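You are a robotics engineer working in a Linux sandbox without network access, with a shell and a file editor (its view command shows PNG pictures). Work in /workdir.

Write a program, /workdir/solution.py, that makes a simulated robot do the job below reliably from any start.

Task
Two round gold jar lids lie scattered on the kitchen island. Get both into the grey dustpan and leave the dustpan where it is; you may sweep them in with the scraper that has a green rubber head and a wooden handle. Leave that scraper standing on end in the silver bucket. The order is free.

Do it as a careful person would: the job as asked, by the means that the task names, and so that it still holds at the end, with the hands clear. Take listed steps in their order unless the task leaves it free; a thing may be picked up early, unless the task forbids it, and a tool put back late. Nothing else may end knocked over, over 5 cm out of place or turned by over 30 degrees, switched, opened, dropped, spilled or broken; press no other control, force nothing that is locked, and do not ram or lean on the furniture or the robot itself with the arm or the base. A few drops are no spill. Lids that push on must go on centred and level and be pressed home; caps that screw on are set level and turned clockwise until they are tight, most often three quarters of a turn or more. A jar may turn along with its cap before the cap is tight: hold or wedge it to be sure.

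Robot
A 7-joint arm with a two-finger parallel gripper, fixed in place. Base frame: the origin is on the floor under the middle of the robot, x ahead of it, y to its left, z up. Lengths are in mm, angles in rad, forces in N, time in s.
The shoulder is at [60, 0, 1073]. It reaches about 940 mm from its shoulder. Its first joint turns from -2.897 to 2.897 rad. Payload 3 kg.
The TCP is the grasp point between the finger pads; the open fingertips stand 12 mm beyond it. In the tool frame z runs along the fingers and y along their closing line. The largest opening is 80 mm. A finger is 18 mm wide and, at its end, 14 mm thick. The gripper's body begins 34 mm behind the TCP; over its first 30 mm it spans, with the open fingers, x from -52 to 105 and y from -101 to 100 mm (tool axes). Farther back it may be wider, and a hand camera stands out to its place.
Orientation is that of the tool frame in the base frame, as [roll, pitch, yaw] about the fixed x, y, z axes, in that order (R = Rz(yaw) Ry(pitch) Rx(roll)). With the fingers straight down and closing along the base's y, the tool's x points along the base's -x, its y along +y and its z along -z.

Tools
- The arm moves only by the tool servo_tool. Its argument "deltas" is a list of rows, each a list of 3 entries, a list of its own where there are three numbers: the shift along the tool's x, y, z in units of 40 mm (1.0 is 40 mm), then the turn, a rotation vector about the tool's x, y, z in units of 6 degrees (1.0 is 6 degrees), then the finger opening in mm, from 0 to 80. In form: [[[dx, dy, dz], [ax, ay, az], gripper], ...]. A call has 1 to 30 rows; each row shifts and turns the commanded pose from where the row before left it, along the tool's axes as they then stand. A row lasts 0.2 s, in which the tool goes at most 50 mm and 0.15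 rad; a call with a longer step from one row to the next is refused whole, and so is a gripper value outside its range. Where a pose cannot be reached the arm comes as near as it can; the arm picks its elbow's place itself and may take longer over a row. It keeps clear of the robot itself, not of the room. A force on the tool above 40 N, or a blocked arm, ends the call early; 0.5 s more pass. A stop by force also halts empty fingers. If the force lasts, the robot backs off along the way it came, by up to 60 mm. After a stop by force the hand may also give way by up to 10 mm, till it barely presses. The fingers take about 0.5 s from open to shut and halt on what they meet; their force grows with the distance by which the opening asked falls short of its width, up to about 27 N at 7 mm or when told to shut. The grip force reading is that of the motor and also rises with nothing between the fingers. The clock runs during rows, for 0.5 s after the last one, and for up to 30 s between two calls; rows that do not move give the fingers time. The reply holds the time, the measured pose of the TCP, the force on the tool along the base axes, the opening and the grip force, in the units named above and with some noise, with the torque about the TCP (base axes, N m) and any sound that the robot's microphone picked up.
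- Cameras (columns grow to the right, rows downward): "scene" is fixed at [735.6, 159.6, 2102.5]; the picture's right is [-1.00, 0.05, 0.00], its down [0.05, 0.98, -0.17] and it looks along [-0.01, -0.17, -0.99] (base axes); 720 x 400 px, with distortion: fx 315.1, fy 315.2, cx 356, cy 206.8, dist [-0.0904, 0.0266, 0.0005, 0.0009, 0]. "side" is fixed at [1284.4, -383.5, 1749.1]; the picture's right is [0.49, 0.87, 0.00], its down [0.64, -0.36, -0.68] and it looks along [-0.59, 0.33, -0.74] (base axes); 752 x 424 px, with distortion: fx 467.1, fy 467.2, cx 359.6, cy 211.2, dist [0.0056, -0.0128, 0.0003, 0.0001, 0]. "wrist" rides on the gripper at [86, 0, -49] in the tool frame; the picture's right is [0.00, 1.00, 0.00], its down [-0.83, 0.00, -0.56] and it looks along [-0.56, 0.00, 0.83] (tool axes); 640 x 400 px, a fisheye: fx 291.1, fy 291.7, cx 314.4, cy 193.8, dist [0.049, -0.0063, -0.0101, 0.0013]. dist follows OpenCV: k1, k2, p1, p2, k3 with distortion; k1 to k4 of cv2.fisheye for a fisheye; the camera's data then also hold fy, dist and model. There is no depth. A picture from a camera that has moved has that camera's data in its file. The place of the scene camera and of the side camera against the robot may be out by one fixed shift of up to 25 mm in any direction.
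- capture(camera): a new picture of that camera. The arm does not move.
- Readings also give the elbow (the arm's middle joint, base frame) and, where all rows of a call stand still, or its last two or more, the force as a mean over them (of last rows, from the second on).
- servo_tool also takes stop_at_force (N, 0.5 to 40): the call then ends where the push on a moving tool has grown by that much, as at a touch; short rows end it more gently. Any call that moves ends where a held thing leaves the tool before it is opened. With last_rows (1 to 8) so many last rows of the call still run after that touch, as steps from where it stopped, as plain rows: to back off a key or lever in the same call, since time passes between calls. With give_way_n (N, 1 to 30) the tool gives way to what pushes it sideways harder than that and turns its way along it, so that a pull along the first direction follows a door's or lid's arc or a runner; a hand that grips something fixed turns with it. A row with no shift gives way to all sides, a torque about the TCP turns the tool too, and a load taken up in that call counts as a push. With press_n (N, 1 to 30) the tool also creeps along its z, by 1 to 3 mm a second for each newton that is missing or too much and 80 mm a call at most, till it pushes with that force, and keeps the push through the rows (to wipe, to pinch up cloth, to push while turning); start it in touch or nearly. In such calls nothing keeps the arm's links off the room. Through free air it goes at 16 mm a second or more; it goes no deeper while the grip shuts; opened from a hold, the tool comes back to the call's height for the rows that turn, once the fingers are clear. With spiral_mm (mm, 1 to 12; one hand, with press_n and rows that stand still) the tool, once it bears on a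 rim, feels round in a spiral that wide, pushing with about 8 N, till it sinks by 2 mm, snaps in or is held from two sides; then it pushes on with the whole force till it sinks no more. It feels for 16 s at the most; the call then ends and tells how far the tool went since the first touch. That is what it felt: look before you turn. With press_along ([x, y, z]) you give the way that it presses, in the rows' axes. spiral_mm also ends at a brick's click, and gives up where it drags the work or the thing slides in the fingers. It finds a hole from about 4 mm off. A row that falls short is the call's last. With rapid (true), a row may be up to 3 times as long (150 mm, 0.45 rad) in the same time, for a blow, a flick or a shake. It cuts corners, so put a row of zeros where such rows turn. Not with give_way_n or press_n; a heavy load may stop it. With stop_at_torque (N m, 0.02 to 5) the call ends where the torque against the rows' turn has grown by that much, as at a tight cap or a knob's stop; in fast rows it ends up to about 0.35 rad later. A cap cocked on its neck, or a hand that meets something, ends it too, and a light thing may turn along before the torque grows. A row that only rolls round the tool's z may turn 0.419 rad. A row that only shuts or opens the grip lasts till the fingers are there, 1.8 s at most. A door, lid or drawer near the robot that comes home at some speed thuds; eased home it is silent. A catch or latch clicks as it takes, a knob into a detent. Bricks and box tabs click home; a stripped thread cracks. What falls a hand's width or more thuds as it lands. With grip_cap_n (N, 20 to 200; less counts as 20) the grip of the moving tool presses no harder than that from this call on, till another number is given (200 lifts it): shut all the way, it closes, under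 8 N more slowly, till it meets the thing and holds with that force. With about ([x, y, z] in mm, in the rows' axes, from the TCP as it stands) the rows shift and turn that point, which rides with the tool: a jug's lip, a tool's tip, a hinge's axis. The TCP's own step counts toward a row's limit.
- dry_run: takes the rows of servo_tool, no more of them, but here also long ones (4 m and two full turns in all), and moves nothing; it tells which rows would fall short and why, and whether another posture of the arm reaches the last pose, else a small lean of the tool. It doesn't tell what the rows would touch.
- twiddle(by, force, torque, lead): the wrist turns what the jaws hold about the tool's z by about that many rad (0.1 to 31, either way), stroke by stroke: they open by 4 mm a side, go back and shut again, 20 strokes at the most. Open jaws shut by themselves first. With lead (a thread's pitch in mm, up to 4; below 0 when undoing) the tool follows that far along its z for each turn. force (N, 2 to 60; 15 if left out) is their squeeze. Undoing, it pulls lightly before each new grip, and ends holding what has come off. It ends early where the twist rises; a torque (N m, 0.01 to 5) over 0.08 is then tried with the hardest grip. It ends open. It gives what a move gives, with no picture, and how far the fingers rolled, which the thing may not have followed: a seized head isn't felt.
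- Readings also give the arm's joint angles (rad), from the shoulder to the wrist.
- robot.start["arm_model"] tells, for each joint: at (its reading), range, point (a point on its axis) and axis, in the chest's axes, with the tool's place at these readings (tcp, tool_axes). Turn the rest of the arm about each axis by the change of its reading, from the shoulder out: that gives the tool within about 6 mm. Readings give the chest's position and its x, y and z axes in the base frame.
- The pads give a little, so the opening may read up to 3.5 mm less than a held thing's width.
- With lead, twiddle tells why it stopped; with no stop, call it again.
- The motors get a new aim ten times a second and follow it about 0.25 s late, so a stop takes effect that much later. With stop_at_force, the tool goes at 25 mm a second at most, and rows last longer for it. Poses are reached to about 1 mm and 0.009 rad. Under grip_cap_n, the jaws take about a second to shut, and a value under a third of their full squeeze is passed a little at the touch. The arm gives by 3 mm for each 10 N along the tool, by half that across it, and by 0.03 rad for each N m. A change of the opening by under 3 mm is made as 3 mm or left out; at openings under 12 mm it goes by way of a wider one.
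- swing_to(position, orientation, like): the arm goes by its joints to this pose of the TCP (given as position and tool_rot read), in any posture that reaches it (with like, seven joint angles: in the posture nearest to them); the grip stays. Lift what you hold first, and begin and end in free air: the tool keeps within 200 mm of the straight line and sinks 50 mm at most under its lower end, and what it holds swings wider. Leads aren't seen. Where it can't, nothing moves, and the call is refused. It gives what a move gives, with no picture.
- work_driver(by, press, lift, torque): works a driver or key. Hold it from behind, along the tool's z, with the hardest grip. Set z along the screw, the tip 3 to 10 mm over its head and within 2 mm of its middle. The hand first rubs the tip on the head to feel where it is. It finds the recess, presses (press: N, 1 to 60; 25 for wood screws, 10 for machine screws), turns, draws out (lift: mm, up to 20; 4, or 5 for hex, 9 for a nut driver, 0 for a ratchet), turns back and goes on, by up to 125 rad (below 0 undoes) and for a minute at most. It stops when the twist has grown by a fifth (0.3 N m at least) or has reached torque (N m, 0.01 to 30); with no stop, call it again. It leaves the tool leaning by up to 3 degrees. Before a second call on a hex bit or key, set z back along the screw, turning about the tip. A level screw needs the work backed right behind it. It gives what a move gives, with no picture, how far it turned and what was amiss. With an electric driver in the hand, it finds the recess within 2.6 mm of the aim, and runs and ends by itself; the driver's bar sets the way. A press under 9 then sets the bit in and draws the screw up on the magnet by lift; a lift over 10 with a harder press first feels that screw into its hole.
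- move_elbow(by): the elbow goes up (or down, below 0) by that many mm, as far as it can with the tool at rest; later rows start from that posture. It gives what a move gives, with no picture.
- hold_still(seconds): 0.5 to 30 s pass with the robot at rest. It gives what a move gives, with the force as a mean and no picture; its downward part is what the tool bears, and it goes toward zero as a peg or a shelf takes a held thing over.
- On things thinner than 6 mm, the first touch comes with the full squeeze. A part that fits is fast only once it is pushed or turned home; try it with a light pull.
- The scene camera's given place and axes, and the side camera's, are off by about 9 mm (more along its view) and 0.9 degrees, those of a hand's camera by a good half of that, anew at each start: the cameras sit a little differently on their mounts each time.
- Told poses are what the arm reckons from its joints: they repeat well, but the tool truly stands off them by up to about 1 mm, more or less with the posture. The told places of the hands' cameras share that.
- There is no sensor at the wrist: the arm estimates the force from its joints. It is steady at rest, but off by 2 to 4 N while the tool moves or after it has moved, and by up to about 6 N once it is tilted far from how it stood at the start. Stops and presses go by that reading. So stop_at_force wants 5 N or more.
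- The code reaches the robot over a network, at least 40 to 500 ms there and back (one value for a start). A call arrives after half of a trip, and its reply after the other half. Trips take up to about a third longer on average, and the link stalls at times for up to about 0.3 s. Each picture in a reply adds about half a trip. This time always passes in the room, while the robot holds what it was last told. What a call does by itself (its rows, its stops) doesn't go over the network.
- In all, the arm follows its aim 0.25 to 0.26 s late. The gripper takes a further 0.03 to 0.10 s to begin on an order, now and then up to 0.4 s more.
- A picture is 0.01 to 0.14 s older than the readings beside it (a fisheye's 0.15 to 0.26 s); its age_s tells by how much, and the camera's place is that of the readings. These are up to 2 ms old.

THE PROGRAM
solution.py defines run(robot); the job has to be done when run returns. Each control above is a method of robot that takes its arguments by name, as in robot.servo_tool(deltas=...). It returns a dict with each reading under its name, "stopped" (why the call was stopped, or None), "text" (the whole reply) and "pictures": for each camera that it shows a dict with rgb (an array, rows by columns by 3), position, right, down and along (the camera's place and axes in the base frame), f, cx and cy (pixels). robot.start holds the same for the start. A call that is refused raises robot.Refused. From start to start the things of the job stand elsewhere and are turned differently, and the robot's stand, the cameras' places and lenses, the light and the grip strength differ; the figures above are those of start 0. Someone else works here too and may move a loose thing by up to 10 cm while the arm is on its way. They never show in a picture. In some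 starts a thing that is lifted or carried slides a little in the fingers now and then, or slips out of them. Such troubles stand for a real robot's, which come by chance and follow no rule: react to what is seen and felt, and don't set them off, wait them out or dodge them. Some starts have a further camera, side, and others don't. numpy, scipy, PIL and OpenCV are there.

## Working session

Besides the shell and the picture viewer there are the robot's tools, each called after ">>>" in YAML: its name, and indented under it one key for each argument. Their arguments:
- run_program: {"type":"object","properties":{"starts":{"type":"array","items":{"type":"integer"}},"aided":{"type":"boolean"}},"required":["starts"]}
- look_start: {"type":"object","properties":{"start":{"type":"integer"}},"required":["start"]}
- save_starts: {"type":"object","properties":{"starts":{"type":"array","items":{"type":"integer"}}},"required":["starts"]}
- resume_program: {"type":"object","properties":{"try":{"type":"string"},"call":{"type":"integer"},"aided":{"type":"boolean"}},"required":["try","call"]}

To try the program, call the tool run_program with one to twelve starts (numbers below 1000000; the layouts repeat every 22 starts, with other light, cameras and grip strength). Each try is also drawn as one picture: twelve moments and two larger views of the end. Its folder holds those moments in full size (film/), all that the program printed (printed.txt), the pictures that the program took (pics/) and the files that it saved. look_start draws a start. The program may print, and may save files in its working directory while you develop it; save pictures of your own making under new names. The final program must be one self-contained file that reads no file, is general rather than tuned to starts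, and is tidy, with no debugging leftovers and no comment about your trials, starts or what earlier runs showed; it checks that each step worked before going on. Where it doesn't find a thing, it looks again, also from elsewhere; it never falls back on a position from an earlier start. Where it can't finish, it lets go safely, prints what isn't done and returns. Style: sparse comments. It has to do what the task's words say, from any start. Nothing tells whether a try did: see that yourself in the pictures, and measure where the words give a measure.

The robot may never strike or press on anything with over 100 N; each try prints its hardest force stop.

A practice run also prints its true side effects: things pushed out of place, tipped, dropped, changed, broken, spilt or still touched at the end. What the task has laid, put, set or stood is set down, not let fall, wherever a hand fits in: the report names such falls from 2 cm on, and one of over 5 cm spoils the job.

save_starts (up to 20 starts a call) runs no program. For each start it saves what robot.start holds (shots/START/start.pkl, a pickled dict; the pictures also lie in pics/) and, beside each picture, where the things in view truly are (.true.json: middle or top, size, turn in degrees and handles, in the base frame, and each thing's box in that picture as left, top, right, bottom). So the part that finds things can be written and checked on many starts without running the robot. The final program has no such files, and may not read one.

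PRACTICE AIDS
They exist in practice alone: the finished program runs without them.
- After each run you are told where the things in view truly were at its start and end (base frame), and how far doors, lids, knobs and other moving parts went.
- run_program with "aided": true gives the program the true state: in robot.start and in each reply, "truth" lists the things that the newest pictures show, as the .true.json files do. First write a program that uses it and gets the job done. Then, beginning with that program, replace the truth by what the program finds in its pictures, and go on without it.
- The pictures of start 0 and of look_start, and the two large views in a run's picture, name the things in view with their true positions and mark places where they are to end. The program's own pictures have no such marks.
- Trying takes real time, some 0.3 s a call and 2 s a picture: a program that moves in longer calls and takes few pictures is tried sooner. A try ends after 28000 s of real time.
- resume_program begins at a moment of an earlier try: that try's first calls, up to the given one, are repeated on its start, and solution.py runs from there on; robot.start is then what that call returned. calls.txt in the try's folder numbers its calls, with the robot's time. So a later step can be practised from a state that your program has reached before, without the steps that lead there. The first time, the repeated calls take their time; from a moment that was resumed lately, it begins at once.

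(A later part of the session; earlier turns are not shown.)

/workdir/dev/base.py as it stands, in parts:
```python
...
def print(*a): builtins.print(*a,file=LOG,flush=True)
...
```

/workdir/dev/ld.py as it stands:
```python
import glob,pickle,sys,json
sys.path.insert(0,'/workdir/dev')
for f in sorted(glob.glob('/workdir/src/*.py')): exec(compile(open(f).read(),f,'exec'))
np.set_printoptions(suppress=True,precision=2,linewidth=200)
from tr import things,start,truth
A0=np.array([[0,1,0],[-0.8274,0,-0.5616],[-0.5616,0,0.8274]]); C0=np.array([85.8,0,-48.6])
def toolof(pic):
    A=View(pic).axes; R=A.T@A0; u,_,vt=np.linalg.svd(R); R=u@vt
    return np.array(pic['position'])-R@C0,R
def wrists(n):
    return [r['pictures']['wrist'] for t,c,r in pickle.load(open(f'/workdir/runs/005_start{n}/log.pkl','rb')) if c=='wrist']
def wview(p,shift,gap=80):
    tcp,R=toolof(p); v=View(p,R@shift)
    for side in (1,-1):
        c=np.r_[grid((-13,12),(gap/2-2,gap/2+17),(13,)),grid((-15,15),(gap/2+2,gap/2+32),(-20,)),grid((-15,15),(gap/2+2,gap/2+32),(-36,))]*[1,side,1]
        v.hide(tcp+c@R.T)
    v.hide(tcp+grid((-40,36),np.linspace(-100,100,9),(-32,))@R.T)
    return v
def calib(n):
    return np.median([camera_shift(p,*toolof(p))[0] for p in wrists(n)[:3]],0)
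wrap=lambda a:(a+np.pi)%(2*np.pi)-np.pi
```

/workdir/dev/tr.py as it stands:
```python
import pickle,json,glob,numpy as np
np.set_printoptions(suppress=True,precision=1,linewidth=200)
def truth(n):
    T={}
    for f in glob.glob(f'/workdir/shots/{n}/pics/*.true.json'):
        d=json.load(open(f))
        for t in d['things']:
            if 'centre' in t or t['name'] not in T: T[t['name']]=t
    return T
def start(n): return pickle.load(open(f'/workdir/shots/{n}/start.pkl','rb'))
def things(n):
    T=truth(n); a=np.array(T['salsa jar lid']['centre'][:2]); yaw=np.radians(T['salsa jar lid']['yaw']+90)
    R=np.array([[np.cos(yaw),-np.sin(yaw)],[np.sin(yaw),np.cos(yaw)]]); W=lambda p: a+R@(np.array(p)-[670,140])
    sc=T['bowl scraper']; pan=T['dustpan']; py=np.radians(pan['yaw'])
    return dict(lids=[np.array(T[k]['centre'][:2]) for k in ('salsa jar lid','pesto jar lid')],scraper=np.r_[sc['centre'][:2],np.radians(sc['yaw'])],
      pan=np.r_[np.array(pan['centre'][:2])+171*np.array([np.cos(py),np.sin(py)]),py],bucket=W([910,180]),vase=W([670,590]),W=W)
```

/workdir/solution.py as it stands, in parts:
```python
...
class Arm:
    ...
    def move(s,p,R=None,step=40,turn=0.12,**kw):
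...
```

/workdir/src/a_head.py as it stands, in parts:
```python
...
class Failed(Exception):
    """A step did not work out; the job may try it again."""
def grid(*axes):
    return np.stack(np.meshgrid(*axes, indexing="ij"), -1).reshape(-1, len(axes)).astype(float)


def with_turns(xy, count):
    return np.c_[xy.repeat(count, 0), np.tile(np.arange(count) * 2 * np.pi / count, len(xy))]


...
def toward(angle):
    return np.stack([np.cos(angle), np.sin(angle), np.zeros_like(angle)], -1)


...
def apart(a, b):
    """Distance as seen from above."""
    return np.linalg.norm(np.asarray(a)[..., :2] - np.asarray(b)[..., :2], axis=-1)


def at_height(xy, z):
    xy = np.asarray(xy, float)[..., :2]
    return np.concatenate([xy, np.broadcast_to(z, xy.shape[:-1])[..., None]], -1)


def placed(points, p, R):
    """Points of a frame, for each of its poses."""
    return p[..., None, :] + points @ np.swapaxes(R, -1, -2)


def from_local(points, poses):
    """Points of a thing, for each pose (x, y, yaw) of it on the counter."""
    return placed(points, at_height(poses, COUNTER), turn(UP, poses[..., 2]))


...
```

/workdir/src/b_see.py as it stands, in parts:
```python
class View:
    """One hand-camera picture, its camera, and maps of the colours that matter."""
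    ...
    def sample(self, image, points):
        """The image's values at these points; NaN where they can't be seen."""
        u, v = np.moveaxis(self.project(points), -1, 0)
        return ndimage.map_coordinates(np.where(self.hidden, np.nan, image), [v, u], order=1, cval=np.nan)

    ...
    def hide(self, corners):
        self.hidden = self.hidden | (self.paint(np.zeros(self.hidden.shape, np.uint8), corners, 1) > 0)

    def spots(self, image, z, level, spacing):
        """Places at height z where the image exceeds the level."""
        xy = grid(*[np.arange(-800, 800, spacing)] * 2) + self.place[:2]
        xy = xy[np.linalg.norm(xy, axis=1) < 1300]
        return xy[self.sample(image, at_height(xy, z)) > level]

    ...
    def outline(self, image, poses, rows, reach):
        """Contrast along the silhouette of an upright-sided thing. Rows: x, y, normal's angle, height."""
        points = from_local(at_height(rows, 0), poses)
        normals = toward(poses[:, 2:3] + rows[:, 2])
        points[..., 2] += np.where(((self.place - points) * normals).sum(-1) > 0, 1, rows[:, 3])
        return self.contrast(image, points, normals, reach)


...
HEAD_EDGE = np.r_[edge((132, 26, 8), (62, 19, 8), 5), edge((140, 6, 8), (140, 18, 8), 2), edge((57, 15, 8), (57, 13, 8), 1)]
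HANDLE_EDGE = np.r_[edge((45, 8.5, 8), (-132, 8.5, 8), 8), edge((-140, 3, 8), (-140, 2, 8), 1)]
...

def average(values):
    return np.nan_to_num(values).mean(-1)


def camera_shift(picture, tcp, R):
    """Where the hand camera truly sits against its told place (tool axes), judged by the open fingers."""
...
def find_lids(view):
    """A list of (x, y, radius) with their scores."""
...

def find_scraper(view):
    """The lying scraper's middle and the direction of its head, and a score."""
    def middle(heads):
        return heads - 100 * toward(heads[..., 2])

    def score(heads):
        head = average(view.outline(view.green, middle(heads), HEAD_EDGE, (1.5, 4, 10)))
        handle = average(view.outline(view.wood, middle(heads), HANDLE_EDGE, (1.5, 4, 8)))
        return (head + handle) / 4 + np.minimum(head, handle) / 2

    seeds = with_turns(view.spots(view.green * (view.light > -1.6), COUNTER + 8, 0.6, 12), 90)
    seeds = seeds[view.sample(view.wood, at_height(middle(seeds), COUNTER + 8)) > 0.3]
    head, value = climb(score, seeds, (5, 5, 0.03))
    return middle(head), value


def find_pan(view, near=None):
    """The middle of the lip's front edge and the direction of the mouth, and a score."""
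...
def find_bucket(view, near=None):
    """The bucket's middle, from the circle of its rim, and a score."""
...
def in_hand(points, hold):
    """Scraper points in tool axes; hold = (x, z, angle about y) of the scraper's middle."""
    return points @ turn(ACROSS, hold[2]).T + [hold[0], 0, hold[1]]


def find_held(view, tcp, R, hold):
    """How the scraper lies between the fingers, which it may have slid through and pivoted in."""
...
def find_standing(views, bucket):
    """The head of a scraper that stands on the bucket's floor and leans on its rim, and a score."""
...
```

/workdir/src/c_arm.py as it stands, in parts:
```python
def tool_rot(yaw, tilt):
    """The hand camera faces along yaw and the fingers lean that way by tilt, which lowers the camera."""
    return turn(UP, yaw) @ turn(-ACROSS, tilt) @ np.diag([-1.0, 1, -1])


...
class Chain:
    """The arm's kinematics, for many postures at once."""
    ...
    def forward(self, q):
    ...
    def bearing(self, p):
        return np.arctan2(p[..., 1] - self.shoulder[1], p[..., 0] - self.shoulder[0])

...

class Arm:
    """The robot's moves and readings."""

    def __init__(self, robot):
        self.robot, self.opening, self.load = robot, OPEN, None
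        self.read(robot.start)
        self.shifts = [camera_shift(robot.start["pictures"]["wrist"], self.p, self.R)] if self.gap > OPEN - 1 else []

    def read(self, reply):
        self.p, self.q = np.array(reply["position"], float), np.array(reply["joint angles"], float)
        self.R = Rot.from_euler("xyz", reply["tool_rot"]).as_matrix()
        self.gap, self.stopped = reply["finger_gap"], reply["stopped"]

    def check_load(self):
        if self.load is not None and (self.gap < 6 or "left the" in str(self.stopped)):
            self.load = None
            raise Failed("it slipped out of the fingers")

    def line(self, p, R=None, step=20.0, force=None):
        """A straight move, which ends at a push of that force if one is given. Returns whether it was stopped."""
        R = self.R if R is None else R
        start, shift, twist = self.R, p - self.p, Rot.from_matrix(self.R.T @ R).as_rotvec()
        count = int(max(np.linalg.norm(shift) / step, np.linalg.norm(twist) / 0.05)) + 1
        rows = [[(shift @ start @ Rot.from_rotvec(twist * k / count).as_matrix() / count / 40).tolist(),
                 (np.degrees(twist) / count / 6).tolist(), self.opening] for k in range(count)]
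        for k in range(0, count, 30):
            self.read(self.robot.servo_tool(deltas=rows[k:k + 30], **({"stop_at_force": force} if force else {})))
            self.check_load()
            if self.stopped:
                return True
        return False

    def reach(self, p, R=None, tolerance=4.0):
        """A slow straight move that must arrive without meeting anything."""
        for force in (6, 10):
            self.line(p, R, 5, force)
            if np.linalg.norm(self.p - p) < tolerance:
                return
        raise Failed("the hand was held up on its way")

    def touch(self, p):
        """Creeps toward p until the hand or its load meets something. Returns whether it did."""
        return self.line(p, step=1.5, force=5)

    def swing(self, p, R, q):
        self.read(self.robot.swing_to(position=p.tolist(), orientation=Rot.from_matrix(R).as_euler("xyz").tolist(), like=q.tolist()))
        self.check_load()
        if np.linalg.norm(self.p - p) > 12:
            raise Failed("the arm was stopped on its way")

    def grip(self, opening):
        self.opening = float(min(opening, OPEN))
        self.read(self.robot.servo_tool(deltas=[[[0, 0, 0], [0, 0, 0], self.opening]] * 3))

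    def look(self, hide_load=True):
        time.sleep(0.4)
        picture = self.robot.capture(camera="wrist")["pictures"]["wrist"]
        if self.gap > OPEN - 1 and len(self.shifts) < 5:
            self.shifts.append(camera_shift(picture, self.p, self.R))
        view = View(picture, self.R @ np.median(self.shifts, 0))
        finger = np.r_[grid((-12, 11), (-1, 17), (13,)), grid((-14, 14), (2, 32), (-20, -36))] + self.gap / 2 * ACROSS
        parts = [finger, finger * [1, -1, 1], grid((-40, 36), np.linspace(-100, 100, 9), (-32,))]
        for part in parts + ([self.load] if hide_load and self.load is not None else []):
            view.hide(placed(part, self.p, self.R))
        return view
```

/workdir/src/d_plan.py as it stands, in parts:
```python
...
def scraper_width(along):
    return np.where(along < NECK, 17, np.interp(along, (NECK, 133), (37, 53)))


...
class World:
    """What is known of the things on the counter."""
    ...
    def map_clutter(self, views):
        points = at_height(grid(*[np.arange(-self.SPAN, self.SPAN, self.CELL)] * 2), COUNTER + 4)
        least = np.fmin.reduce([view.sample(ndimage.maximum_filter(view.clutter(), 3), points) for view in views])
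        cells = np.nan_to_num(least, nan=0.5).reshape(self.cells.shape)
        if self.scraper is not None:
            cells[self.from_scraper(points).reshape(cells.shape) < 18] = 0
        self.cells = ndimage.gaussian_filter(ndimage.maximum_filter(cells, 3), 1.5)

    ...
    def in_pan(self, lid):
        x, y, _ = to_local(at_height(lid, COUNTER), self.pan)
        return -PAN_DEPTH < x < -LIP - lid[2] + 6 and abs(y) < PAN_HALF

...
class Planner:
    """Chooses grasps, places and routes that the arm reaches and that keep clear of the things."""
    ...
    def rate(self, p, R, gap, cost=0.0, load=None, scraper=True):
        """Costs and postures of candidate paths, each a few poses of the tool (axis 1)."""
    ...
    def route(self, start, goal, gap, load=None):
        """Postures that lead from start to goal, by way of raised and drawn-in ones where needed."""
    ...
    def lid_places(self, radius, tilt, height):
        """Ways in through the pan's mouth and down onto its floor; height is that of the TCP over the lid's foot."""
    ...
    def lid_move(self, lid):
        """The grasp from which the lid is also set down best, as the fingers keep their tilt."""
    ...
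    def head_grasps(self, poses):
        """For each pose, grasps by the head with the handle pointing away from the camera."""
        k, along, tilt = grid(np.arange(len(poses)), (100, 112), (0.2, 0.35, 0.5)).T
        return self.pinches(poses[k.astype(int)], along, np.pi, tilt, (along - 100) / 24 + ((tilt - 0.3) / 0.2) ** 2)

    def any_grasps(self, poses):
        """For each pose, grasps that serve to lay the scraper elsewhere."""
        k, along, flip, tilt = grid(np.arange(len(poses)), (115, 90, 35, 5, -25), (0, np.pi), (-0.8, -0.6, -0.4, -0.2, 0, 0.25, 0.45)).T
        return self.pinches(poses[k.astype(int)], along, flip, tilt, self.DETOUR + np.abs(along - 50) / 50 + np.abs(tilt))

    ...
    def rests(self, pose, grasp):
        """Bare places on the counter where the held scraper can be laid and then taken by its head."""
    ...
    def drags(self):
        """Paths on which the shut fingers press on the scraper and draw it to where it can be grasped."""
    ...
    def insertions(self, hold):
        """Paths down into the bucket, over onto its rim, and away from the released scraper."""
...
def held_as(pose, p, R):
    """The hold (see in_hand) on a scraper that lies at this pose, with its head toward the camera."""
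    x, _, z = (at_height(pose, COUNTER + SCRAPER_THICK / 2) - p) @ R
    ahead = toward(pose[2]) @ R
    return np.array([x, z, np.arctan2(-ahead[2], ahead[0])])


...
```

```bash
cd /workdir/dev; python - <<'E'
from ld import *
for n in (0,1,6,7):
    st=start(n); ch=Chain(st); T=things(n); sc=View(st['pictures']['scene']); hit=sc.place+sc.axes[2]*(COUNTER-sc.place[2])/sc.axes[2,2]; b0=ch.bearing(hit)
    print(n,'b0 %.2f'%b0,{k:(round(float(wrap(ch.bearing(np.array(v))-b0)),2),int(apart(v,ch.shoulder))) for k,v in dict(l0=T['lids'][0],l1=T['lids'][1],scr=T['scraper'],pan=T['pan'],bk=T['bucket'],vase=T['vase']).items()})
    for p in wrists(n):
        tcp,R=toolof(p); yaw=np.arctan2(-R[0,1],R[1,1]); tilt=np.arctan2(R[:,2]@toward(yaw),-R[2,2])
        print('   db %.2f r %d z %d yaw %.2f tilt %.2f'%(wrap(ch.bearing(tcp)-b0),apart(tcp,ch.shoulder),tcp[2],wrap(yaw-ch.bearing(tcp)),tilt))
for n in range(40):
    st=start(n); ch=Chain(st); T=things(n); sc=View(st['pictures']['scene']); hit=sc.place+sc.axes[2]*(COUNTER-sc.place[2])/sc.axes[2,2]; b0=ch.bearing(hit)
    print(n,'%.2f'%wrap(ch.bearing(np.array(st['position']))-b0),int(apart(st['position'],ch.shoulder)),int(st['position'][2]),'| %.2f %.2f %.2f'%tuple(wrap(ch.bearing(np.array(T[k]))-b0) for k in ('pan','bucket','vase')),end='  ;; ' if n%3<2 else '\n')
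E
```

```text
0 b0 -0.07 {'l0': (0.11, 680), 'l1': (0.04, 770), 'scr': (-0.05, 885), 'pan': (0.25, 803), 'bk': (-0.22, 750), 'vase': (0.09, 1130)}
   db -0.80 r 383 z 1279 yaw 0.86 tilt 0.00
   db 0.07 r 599 z 1294 yaw -0.00 tilt -0.00
   db -0.22 r 635 z 1330 yaw 0.00 tilt 0.10
   db -0.22 r 635 z 1330 yaw 0.00 tilt 0.10
   db 0.13 r 648 z 1223 yaw -0.56 tilt 0.00
   db 0.13 r 648 z 1223 yaw -0.56 tilt 0.00
   db 0.07 r 720 z 1091 yaw -0.00 tilt -0.10
   db -0.03 r 626 z 1135 yaw 1.67 tilt -0.00
   db 0.07 r 642 z 1153 yaw 3.14 tilt -0.60
1 b0 0.21 {'l0': (0.02, 625), 'l1': (0.13, 698), 'scr': (0.21, 824), 'pan': (0.26, 552), 'bk': (0.0, 868), 'vase': (0.56, 848)}
   db 0.45 r 439 z 1266 yaw -0.00 tilt -0.40
   db 0.08 r 537 z 1294 yaw -0.00 tilt 0.00
   db 0.08 r 537 z 1294 yaw -0.00 tilt 0.00
   db 0.13 r 675 z 1275 yaw 0.43 tilt 0.10
   db 0.16 r 587 z 1223 yaw -0.58 tilt 0.00
   db 0.08 r 664 z 1139 yaw 0.70 tilt -0.19
   db 0.08 r 659 z 1090 yaw 0.00 tilt -0.10
   db -0.03 r 564 z 1136 yaw 1.68 tilt 0.00
   db 0.08 r 581 z 1153 yaw 3.14 tilt -0.60
6 b0 1.23 {'l0': (-0.16, 653), 'l1': (-0.06, 730), 'scr': (-0.02, 957), 'pan': (0.07, 588), 'bk': (-0.2, 895), 'vase': (0.34, 891)}
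   db 0.26 r 479 z 1265 yaw 0.00 tilt -0.40
   db -0.11 r 566 z 1294 yaw 0.01 tilt -0.00
   db -0.11 r 566 z 1294 yaw 0.01 tilt -0.00
   db -0.11 r 566 z 1294 yaw 0.01 tilt -0.00
   db -0.04 r 616 z 1223 yaw -0.57 tilt 0.00
   db -0.11 r 694 z 1139 yaw 0.70 tilt -0.20
   db -0.11 r 688 z 1091 yaw -0.00 tilt -0.10
   db -0.21 r 594 z 1136 yaw 1.68 tilt 0.00
   db -0.11 r 610 z 1153 yaw -3.14 tilt -0.60
7 b0 0.56 {'l0': (-0.41, 616), 'l1': (-0.29, 684), 'scr': (-0.19, 914), 'pan': (0.1, 520), 'bk': (-0.4, 859), 'vase': (0.17, 814)}
   db 0.37 r 433 z 1265 yaw -0.00 tilt -0.40
   db -0.34 r 525 z 1294 yaw -0.00 tilt 0.00
   db -0.34 r 525 z 1294 yaw -0.00 tilt 0.00
   db -0.34 r 525 z 1294 yaw -0.00 tilt 0.00
   db -0.26 r 574 z 1223 yaw -0.58 tilt 0.00
   db -0.34 r 652 z 1139 yaw 0.70 tilt -0.20
   db -0.34 r 646 z 1091 yaw -0.00 tilt -0.10
   db -0.45 r 552 z 1136 yaw 1.68 tilt -0.00
   db -0.34 r 568 z 1153 yaw 3.14 tilt -0.60
0 -0.80 384 1298 | 0.25 -0.22 0.09  ;; 1 0.71 489 1217 | 0.26 0.00 0.56  ;; 2 -0.36 356 1243 | 0.02 -0.24 0.32
3 -0.48 343 1189 | 0.06 -0.20 0.36  ;; 4 0.51 463 1226 | 0.13 -0.13 0.43  ;; 5 0.54 380 1211 | 0.01 -0.27 0.27
6 0.58 420 1280 | 0.07 -0.20 0.34  ;; 7 0.40 362 1272 | 0.10 -0.40 0.17  ;; 8 -0.86 442 1191 | 0.15 -0.32 -0.01
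9 0.33 467 1250 | 0.06 -0.22 0.32  ;; 10 0.46 474 1210 | 0.11 -0.15 0.41  ;; 11 -0.60 340 1280 | 0.13 -0.10 0.47
12 0.38 488 1285 | -0.01 -0.28 0.26  ;; 13 0.08 505 1194 | 0.00 -0.26 0.30  ;; 14 -0.68 380 1277 | 0.15 -0.31 -0.00
15 -0.85 414 1198 | 0.17 -0.30 0.01  ;; 16 -0.42 442 1198 | 0.04 -0.22 0.34  ;; 17 -0.03 463 1213 | 0.03 -0.44 -0.13
18 -0.07 426 1244 | 0.04 -0.22 0.34  ;; 19 0.62 519 1272 | -0.12 -0.38 0.18  ;; 20 0.40 381 1276 | 0.04 -0.20 0.38
21 -0.92 422 1201 | 0.02 -0.24 0.32  ;; 22 -0.49 390 1260 | 0.09 -0.37 -0.06  ;; 23 0.36 421 1252 | -0.06 -0.32 0.24
24 -0.16 449 1202 | 0.12 -0.14 0.42  ;; 25 -0.07 498 1252 | 0.10 -0.16 0.40  ;; 26 0.43 358 1260 | -0.01 -0.27 0.29
27 -0.40 341 1282 | 0.02 -0.26 0.28  ;; 28 0.00 539 1206 | 0.04 -0.23 0.30  ;; 29 -0.55 487 1262 | 0.22 -0.28 0.29
30 0.27 412 1205 | 0.13 -0.34 -0.02  ;; 31 -0.26 434 1277 | 0.08 -0.20 0.35  ;; 32 -0.72 354 1217 | 0.01 -0.25 0.31
33 -0.55 349 1261 | -0.01 -0.24 0.33  ;; 34 -0.19 405 1216 | 0.05 -0.22 0.32  ;; 35 -0.50 354 1235 | 0.08 -0.18 0.38
36 0.34 394 1254 | -0.01 -0.48 -0.17  ;; 37 -0.14 357 1265 | 0.06 -0.41 -0.10  ;; 38 -0.05 351 1196 | 0.09 -0.17 0.39
39 -0.64 328 1226 | 0.06 -0.41 -0.10  ;; 
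```

```bash
cd /workdir; python - <<'E'
s=open('src/b_see.py').read()
s=s.replace('''def average(values):
    return np.nan_to_num(values).mean(-1)
''','''def average(values, seen=1.0):
    """The mean of what can be seen, scaled down where that is less than this share."""
    return np.nansum(values, -1) / np.maximum(np.isfinite(values).sum(-1), seen * values.shape[-1])
''')
s=s.replace('''def find_scraper(view):
    """The lying scraper's middle and the direction of its head, and a score."""
    def middle(heads):
        return heads - 100 * toward(heads[..., 2])

    def score(heads):
        head = average(view.outline(view.green, middle(heads), HEAD_EDGE, (1.5, 4, 10)))
        handle = average(view.outline(view.wood, middle(heads), HANDLE_EDGE, (1.5, 4, 8)))
        return (head + handle) / 4 + np.minimum(head, handle) / 2

    seeds = with_turns(view.spots(view.green * (view.light > -1.6), COUNTER + 8, 0.6, 12), 90)
    seeds = seeds[view.sample(view.wood, at_height(middle(seeds), COUNTER + 8)) > 0.3]
''','''def find_scraper(view, near=None):
    """The lying scraper's middle and the direction of its head, and a score."""
    seen = 1.0 if near is None else 0.4

    def middle(heads):
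        return heads - 100 * toward(heads[..., 2])

    def score(heads):
        head = average(view.outline(view.green, middle(heads), HEAD_EDGE, (1.5, 4, 10)), seen)
        handle = average(view.outline(view.wood, middle(heads), HANDLE_EDGE, (1.5, 4, 8)), seen)
        return (head + handle) / 4 + np.minimum(head, handle) / 2 - (0 if near is None else apart(middle(heads), near) / 600)

    seeds = with_turns(view.spots(view.green * (view.light > -1.6), COUNTER + 8, 0.6, 12), 90)
    seeds = seeds[view.sample(view.wood, at_height(middle(seeds), COUNTER + 8)) > 0.3]
    if near is not None:
        seeds = np.r_[seeds, near + 100 * toward(near[2]) + grid((-10, 0, 10), (-10, 0, 10), (-0.05, 0, 0.05))]
''')
open('src/b_see.py','w').write(s)

s=open('src/c_arm.py').read()
a=s.index('class Arm:')
s=s[:a]+'''class Arm:
    """The robot's moves and readings."""

    def __init__(self, robot):
        self.robot, self.opening = robot, OPEN
        self.load = self.load_width = None
        self.read(robot.start)
        self.shifts = [camera_shift(robot.start["pictures"]["wrist"], self.p, self.R)] if self.gap > OPEN - 1 else []

    def read(self, reply):
        self.p, self.q = np.array(reply["position"], float), np.array(reply["joint angles"], float)
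        self.R = Rot.from_euler("xyz", reply["tool_rot"]).as_matrix()
        self.gap, self.stopped = reply["finger_gap"], reply["stopped"]
        if self.load is not None and self.gap < self.load_width / 2:
            self.load = None
            raise Failed("it slipped out of the fingers")

    def line(self, p, R=None, step=20.0, force=None):
        """A straight move, which ends at a push of that force if one is given. Returns whether it was stopped."""
        R = self.R if R is None else R
        start, shift, twist = self.R, p - self.p, Rot.from_matrix(self.R.T @ R).as_rotvec()
        count = int(max(np.linalg.norm(shift) / step, np.linalg.norm(twist) / 0.05)) + 1
        rows = [[(shift @ start @ Rot.from_rotvec(twist * k / count).as_matrix() / count / 40).tolist(),
                 (np.degrees(twist) / count / 6).tolist(), self.opening] for k in range(count)]
        for k in range(0, count, 30):
            self.read(self.robot.servo_tool(deltas=rows[k:k + 30], **({"stop_at_force": force} if force else {})))
            if self.stopped:
                return True
        return False

    def reach(self, p, R=None, tolerance=4.0):
        """A slow straight move that must arrive without meeting anything."""
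        for force in (6, 10):
            self.line(p, R, 5, force)
            if np.linalg.norm(self.p - p) < tolerance:
                return
        raise Failed("the hand was held up on its way")

    def touch(self, p):
        """Creeps toward p until the hand or its load meets something. Returns whether it did."""
        return self.line(p, step=1.5, force=5)

    def swing(self, p, R, q):
        try:
            self.read(self.robot.swing_to(position=p.tolist(), orientation=Rot.from_matrix(R).as_euler("xyz").tolist(), like=q.tolist()))
        except self.robot.Refused:
            self.line(p, R)
        if np.linalg.norm(self.p - p) > 12:
            raise Failed("the arm was stopped on its way")

    def grip(self, opening):
        self.opening, self.load = float(min(opening, OPEN)), None
        self.read(self.robot.servo_tool(deltas=[[[0, 0, 0], [0, 0, 0], self.opening]] * 3))

    def take(self, points, narrowest, widest):
        """Shuts the fingers on a thing that these points span."""
        self.grip(0)
        if not narrowest < self.gap < widest:
            self.grip(OPEN)
            raise Failed("the fingers did not get hold of it")
        self.load, self.load_width = (points - self.p) @ self.R, self.gap

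    def look(self, hide_load=True):
        time.sleep(0.4)
        picture = self.robot.capture(camera="wrist")["pictures"]["wrist"]
        if self.gap > OPEN - 1 and len(self.shifts) < 5:
            self.shifts.append(camera_shift(picture, self.p, self.R))
        view = View(picture, self.R @ np.median(self.shifts, 0))
        finger = np.r_[grid((-12, 11), (-1, 17), (13,)), grid((-14, 14), (2, 32), (-20, -36))] + self.gap / 2 * ACROSS
        parts = [finger, finger * [1, -1, 1], grid((-40, 36), np.linspace(-100, 100, 9), (-32,))]
        for part in parts + ([self.load] if hide_load and self.load is not None else []):
            view.hide(placed(part, self.p, self.R))
        return view
'''
open('src/c_arm.py','w').write(s)
E
cat > src/e_job.py <<'E'
class Job:
    """Looks, does the next thing that is undone, and looks again."""
    ROUNDS = 18
    # bearing from the middle of the work, distance from the shoulder, height, tilt
    LOOKOUTS = ((0, 380, 1300, 0.05), (-0.15, 550, 1290, 0.3), (0.15, 500, 1290, 0.25), (-0.45, 560, 1300, 0.25),
                (0, 620, 1330, 0), (0.5, 400, 1300, 0.1), (-0.9, 450, 1300, 0.1), (0.9, 400, 1300, 0.1))

    def __init__(self, robot):
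        self.arm, self.world, self.chain = Arm(robot), World(), Chain(robot.start)
        self.plan = Planner(self.chain, self.world)
        scene = View(robot.start["pictures"]["scene"])
        self.bearing = self.chain.bearing(scene.place + scene.axes[2] * (COUNTER - scene.place[2]) / scene.axes[2, 2])
        self.grasp = None

    def travel(self, goal):
        way = self.plan.route(self.arm.q, goal, self.arm.gap, self.arm.load)
        for start, end in zip(way, way[1:]):
            hops = int(np.abs((end - start) * [1, 1, 1, 1, 0.6, 0.6, 0.3]).max() / 0.45) + 1
            postures = np.linspace(start, end, hops + 1)[1:]
            for p, R, q in zip(*self.chain.forward(postures)[:2], postures):
                self.arm.swing(p, R, q)

    def survey(self):
        """Looks from one place after another until all things are found."""
        world, views, best, lids = self.world, [], {}, []
        for aside, distance, z, tilt in self.LOOKOUTS:
            yaw = np.array([self.bearing + aside])
            p = at_height(self.chain.shoulder + distance * toward(yaw), z)
            cost, q = self.plan.rate(p[:, None], tool_rot(yaw, tilt), OPEN)
            if cost[0] > 4:
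                continue
            self.travel(q[0, 0])
            views.append(self.arm.look())
            for name, finder, enough in (("pan", find_pan, 0.65), ("bucket", find_bucket, 0.38), ("vase", find_vase, 0.36), ("scraper", find_scraper, 0.3)):
                pose, score = finder(views[-1])
                if score > best.get(name, enough):
                    best[name] = score
                    setattr(world, name, pose)
            for lid, score in find_lids(views[-1]):
                lids.append((lid, score - np.linalg.norm(at_height(lid, COUNTER) - views[-1].place) / 2000))
            distinct = []
            for lid, _ in sorted(lids, key=lambda found: -found[1]):
                if len(distinct) < 2 and all(apart(lid, other) > 35 for other in distinct):
                    distinct.append(lid)
            if len(views) > 1 and "bucket" in best:
                head, score = find_standing(views, world.bucket)
                if score > max(0.5, best.get("scraper", 0)):
                    best["head"], world.head = score, head
            if len(views) > 1 and len(distinct) == 2 and {"pan", "bucket", "vase"} <= set(best) and {"scraper", "head"} & set(best):
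                break
        world.lids = distinct
        world.head = world.head if "head" in best else None
        world.scraper = world.scraper if "scraper" in best and "head" not in best else None
        world.map_clutter(views)

    def loose_lids(self):
        return [lid for lid in self.world.lids if self.world.pan is None or not self.world.in_pan(lid)]

    def undone(self):
        missing = 2 - len(self.world.lids) + len(self.loose_lids())
        return [f"{missing} of the lids not seen in the dustpan"] * (missing > 0) + ["scraper not seen standing in the bucket"] * (self.world.head is None)

    def move_lid(self, lid):
        arm, world, plan = self.arm, self.world, self.plan
        grasp = plan.lid_move(lid)
        self.travel(grasp.q[0])
        seen = min((found for found, _ in find_lids(arm.look())), key=lambda found: apart(found, lid), default=None)
        if seen is None or apart(seen, lid) > 20:
            raise Failed("the lid is no longer where it lay")
        grasp.path += at_height(seen - lid, 0)
        arm.line(grasp.path[1], grasp.R)
        arm.reach(grasp.path[2], grasp.R)
        rim = at_height(seen, COUNTER) + seen[2] * toward(np.arange(12) * np.pi / 6)
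        arm.take(np.r_[rim, rim + LID_HEIGHT * UP], 44, 68)
        self.grasp, world.lids = grasp, [other for other in world.lids if other is not lid]
        arm.line(grasp.path[1], grasp.R, 10)

        for _ in range(3):
            place = plan.lid_places(seen[2], grasp.tilt, grasp.path[2, 2] - COUNTER).best("no room for the lid in the dustpan")
            self.travel(place.q[0])
            pan, score = find_pan(arm.look(), world.pan)
            if score < 0.45 or apart(pan, world.pan) < 15:
                break
            world.pan = pan
        arm.reach(place.path[2], place.R)
        arm.touch(place.path[3] - 7 * UP)
        arm.line(arm.p + UP)
        arm.grip(arm.gap + 14)
        world.lids.append(np.r_[(arm.p + arm.R @ PINCH)[:2], seen[2]])
        arm.line(place.path[2] + 45 * UP, place.R, 10)
        arm.grip(OPEN)

    def approach(self, move):
        """Goes to the start of a move on the scraper and looks from there. Returns how far the move has to shift."""
        world = self.world
        self.travel(move.q[0])
        pose, score = find_scraper(self.arm.look(), world.scraper)
        shift = move.along * (toward(pose[2]) - toward(world.scraper[2])) + at_height(pose - world.scraper, 0)
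        if score < 0.25 or np.linalg.norm(shift) > 20 or abs(wrap(pose[2] - world.scraper[2])) > 0.15:
            raise Failed("the scraper is no longer where it lay")
        world.scraper = pose
        return shift

    def pinch(self, grasp):
        arm, world = self.arm, self.world
        grasp.path += self.approach(grasp)
        grasp.R = tool_rot(world.scraper[2] + grasp.flip, grasp.tilt)
        arm.line(grasp.path[1], grasp.R)
        arm.reach(grasp.path[2] + 5 * UP, grasp.R, 3)
        arm.touch(grasp.path[2] - 6 * UP)
        arm.line(arm.p + 2 * UP)
        pose, width = world.scraper, scraper_width(grasp.along)
        arm.take(from_local(SCRAPER_POINTS, pose), width - 9, width + 8)
        self.grasp, world.scraper = grasp, None
        return pose

    def drag(self, move):
        arm = self.arm
        path = move.path + self.approach(move)
        arm.grip(0)
        arm.reach(path[1] + 7 * UP, move.R)
        if not arm.touch(path[1] - 7 * UP):
            raise Failed("the fingers did not meet the scraper")
        arm.line(arm.p - UP)
        start = arm.p
        arm.line(start + path[3] - path[1], move.R, 6, 25)
        self.world.scraper = self.world.scraper + at_height(arm.p - start, 0)
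        arm.line(arm.p + 50 * UP, step=10)
        arm.grip(OPEN)

    def lay_elsewhere(self, grasp):
        arm = self.arm
        pose = self.pinch(grasp)
        height = arm.p[2]
        arm.line(grasp.path[0], grasp.R, 10)
        rest = self.plan.rests(pose, grasp).best("no better place for the scraper")
        self.travel(rest.q[0])
        arm.reach(at_height(rest.path[2], height + 8), rest.R)
        arm.touch(at_height(rest.path[2], height - 1))
        arm.grip(OPEN)
        arm.line(rest.path[0], rest.R, 10)

    def check_hold(self, hold):
        arm = self.arm
        view = arm.look(hide_load=False)
        hold, _ = find_held(view, arm.p, arm.R, hold)
        arm.load = np.concatenate([in_hand(SCRAPER_POINTS, hold), in_hand(SCRAPER_POINTS[::7], hold + [0, 0, -0.08])])
        view.hide(placed(arm.load, arm.p, arm.R))
        return hold, view

    def stand_in_bucket(self, grasp):
        arm, world = self.arm, self.world
        hold = held_as(self.pinch(grasp), arm.p, arm.R)
        arm.line(grasp.path[0], grasp.R, 8)
        hold, _ = self.check_hold(hold)
        entry = self.plan.insertions(hold).best("no way into the bucket")
        for _ in range(4):
            self.travel(entry.q[0])
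            hold, view = self.check_hold(hold)
            bucket, score = find_bucket(view, world.bucket)
            if score > 0.3:
                world.bucket = bucket
            entry = self.plan.insertions(hold).best("no way into the bucket")
            if np.linalg.norm(entry.path[0] - arm.p) < 25 and np.abs(entry.q[0] - arm.q).max() < 0.3:
                break
        arm.line(entry.path[0], entry.R[0])
        for p, R in zip(entry.path[1:4], entry.R[1:4]):
            arm.reach(p, R)
        down = entry.path[4] - entry.path[3]
        arm.touch(entry.path[4] + 1.2 * down)
        arm.line(arm.p - down / 15)
        arm.grip(OPEN)
        world.head = arm.p
        arm.line(entry.path[5], entry.R[5], 10)

    def work_on_scraper(self):
        poses = self.world.scraper[None]
        options = [(self.plan.head_grasps(poses), self.stand_in_bucket), (self.plan.any_grasps(poses), self.lay_elsewhere)]
        if min(choices.cost.min() for choices, _ in options) > 8:
            options.append((self.plan.drags(), self.drag))
        choices, action = min(options, key=lambda option: option[0].cost.min())
        action(choices.best("no way to get at the scraper"))

    def let_go(self):
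        """Puts what is held back where it was taken from, and draws the open hand up."""
        arm = self.arm
        try:
            if arm.load is not None:
                self.travel(self.grasp.q[0])
                arm.line(self.grasp.path[2] + 8 * UP, self.grasp.R, 5, 5) or arm.touch(self.grasp.path[2] - 3 * UP)
        except Failed:
            if arm.load is not None:
                arm.line(at_height(arm.p, COUNTER), step=5, force=5)
        if arm.load is not None:
            arm.grip(arm.gap + 14)
        if arm.p[2] < COUNTER + 80:
            arm.line(at_height(arm.p, COUNTER + 80), step=10, force=10)
        arm.grip(OPEN)

    def finish(self):
        for _ in range(self.ROUNDS):
            try:
                self.survey()
                if not self.undone():
                    return
                if self.loose_lids() and self.world.pan is not None:
                    self.move_lid(min(self.loose_lids(), key=lambda lid: apart(lid, self.world.pan)))
                elif self.world.scraper is not None and self.world.bucket is not None:
                    self.work_on_scraper()
            except Failed as trouble:
                print(f"Trying again: {trouble}.")
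                self.let_go()


def run(robot):
    job = Job(robot)
    job.finish()
    print("Not done: " + "; ".join(job.undone()) + "." if job.undone() else "Both lids lie in the dustpan and the scraper stands in the bucket.")
E
cat > dev/shim.py <<'E'
# ---- development logging
import pickle as _pk
np.set_printoptions(suppress=True, precision=2, linewidth=220)
_LOG = open("log.txt", "w")
_DUMP = []
def _log(*a): print(*a, file=_LOG, flush=True)
class _Spy:
    def __init__(s, r): s.r = r; s.start = r.start; s.Refused = r.Refused; s.n = 0
    def __getattr__(s, name):
        def call(**kw):
            try: rep = getattr(s.r, name)(**kw)
            except s.r.Refused as e:
                _log("  REFUSED", name, e); raise
            s.n += 1
            if name == "capture":
                _log("  #%d capture" % s.n, [(t["name"][:5], t.get("centre", t.get("top")), t.get("yaw"), t.get("tilt")) for t in rep.get("truth", {}).get("things", [])] if isinstance(rep.get("truth"), dict) else
                     [(t["name"][:5], t.get("centre", t.get("top")), t.get("yaw"), t.get("tilt")) for t in rep.get("truth", [])])
            else:
                extra = {k: v for k, v in kw.items() if k not in ("deltas", "orientation", "like")}
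                _log("  #%d %s" % (s.n, name[:5]), len(kw.get("deltas", [])), extra if name != "swing_to" else "", "t", rep["time_s"], "p", rep["position"], "F", rep["force"], "gap", rep["finger_gap"], "q", np.array(rep["joint angles"]),
                     ("STOP " + str(rep["stopped"])) if rep["stopped"] else "", [l for l in rep["text"].split("\n") if "sound" in l or "short" in l] or "")
                s.last = rep
            return rep
        return call
def _short(x):
    if isinstance(x, View): return "view"
    if isinstance(x, SimpleNamespace): return {k: np.round(v, 2) for k, v in vars(x).items() if np.ndim(v) == 0}
    if isinstance(x, (list, tuple)): return [_short(y) for y in x]
    if isinstance(x, (float, np.floating)): return round(float(x), 2)
    return x
def _trace(name):
    f = globals()[name]
    def g(*a, **k):
        r = f(*a, **k); _log("   ", name, _short(r)); return r
    globals()[name] = g
for _n in ("find_lids", "find_scraper", "find_pan", "find_bucket", "find_vase", "find_held", "find_standing", "held_as", "camera_shift"): _trace(_n)
def _method(cls, name, after=None):
    f = getattr(cls, name)
    def g(self, *a, **k):
        if not after: _log("==", name, _short(a))
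        try: r = f(self, *a, **k)
        except Failed as e:
            _log("!! Failed in", name, e); raise
        if after: after(self, r)
        return r
    setattr(cls, name, g)
for _n in ("survey", "move_lid", "drag", "lay_elsewhere", "stand_in_bucket", "let_go"): _method(Job, _n)
_method(Job, "survey", lambda s, r: _log("   world", {k: v for k, v in vars(s.world).items() if k != "cells"}))
_method(Choices, "best", lambda s, r: _log("    best", _short(r), r.path[-1]))
_look = Arm.look
def _look2(self, *a, **k):
    real = self.robot.r.capture
    class R:
        Refused = self.robot.Refused
    spy = self.robot; got = {}
    orig = _Spy.__getattr__(spy, "capture")
    def cap(**kw):
        got["rep"] = orig(**kw); return got["rep"]
    spy.capture = cap
    v = _look(self, *a, **k)
    del spy.capture
    pic = {k: v_ for k, v_ in got["rep"]["pictures"]["wrist"].items() if k != "rgb"}
    _DUMP.append(dict(n=spy.n, pic=pic, p=self.p, R=self.R, gap=self.gap, load=self.load, shift=np.median(self.shifts, 0), truth=got["rep"].get("truth")))
    _pk.dump(_DUMP, open("looks.pkl", "wb"))
    return v
Arm.look = _look2
_run = run
def run(robot):
    _run(_Spy(robot))
E
cat > build.py <<'E'
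import sys,glob
parts=[open(f).read().rstrip('\n') for f in sorted(glob.glob('/workdir/src/*.py'))]+[open(f'/workdir/dev/{n}.py').read().rstrip('\n') for n in sys.argv[1:]]
src='\n\n\n'.join(parts)+'\n'; compile(src,'solution.py','exec'); open('/workdir/solution.py','w').write(src); print(src.count('\n'),'lines')
E
cp solution.py dev/old_probe.py; python build.py shim
```

```text
1060 lines
```

>>> run_program:
  starts: [0]
  aided: true

```text
start 0: the program ran to its end; ended at 373 s after 180 calls; force stops 0; side effects: none; picture: runs/007_start0/film.png
truly, at the start (base frame, mm): salsa jar lid middle [740.0, 30.0, 922.0], turned 180.0 degrees; dustpan middle [850.0, 318.0, 947.0], turned -90.0 degrees; pesto jar lid middle [830.0, -20.0, 922.0], turned 180.0 degrees; bowl scraper middle [940.0, -101.0, 919.0], turned 180.0 degrees; ice bucket top [780.0, -210.0, 919.0], turned 180.0 degrees
truly, at the end (base frame, mm): salsa jar lid middle [798.0, 262.0, 926.0], turned -158.0 degrees; dustpan middle [850.0, 318.0, 947.0], turned -90.0 degrees; pesto jar lid middle [887.0, 241.0, 927.0], turned -82.0 degrees; bowl scraper middle [832.0, -251.0, 1052.0], turned -35.0 degrees; ice bucket top [780.0, -211.0, 919.0], turned -180.0 degrees; ice bucket middle [780.0, -211.0, 1000.0], turned -180.0 degrees
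truly, parts that move: bag clip jaw turns from 0 (shut) to 20 (open) degrees: -0 at the start, -0 to -0 on the way, -0 at the end
Trying again: the hand was held up on its way.
Trying again: no way to get at the scraper.
Trying again: no way to get at the scraper.
Trying again: no way to get at the scraper.
Trying again: no way to get at the scraper.
Trying again: no way to get at the scraper.
Trying again: no way to get at the scraper.
Trying again: no way to get at the scraper.
Trying again: no way to get at the scraper.
Trying again: no way to get at the scraper.
Trying again: no way to get at the scraper.
Trying again: no way to get at the scraper.
Trying again: no way to get at the scraper.
Trying again: no way to get at the scraper.
Not done: scraper not seen standing in the bucket.
```

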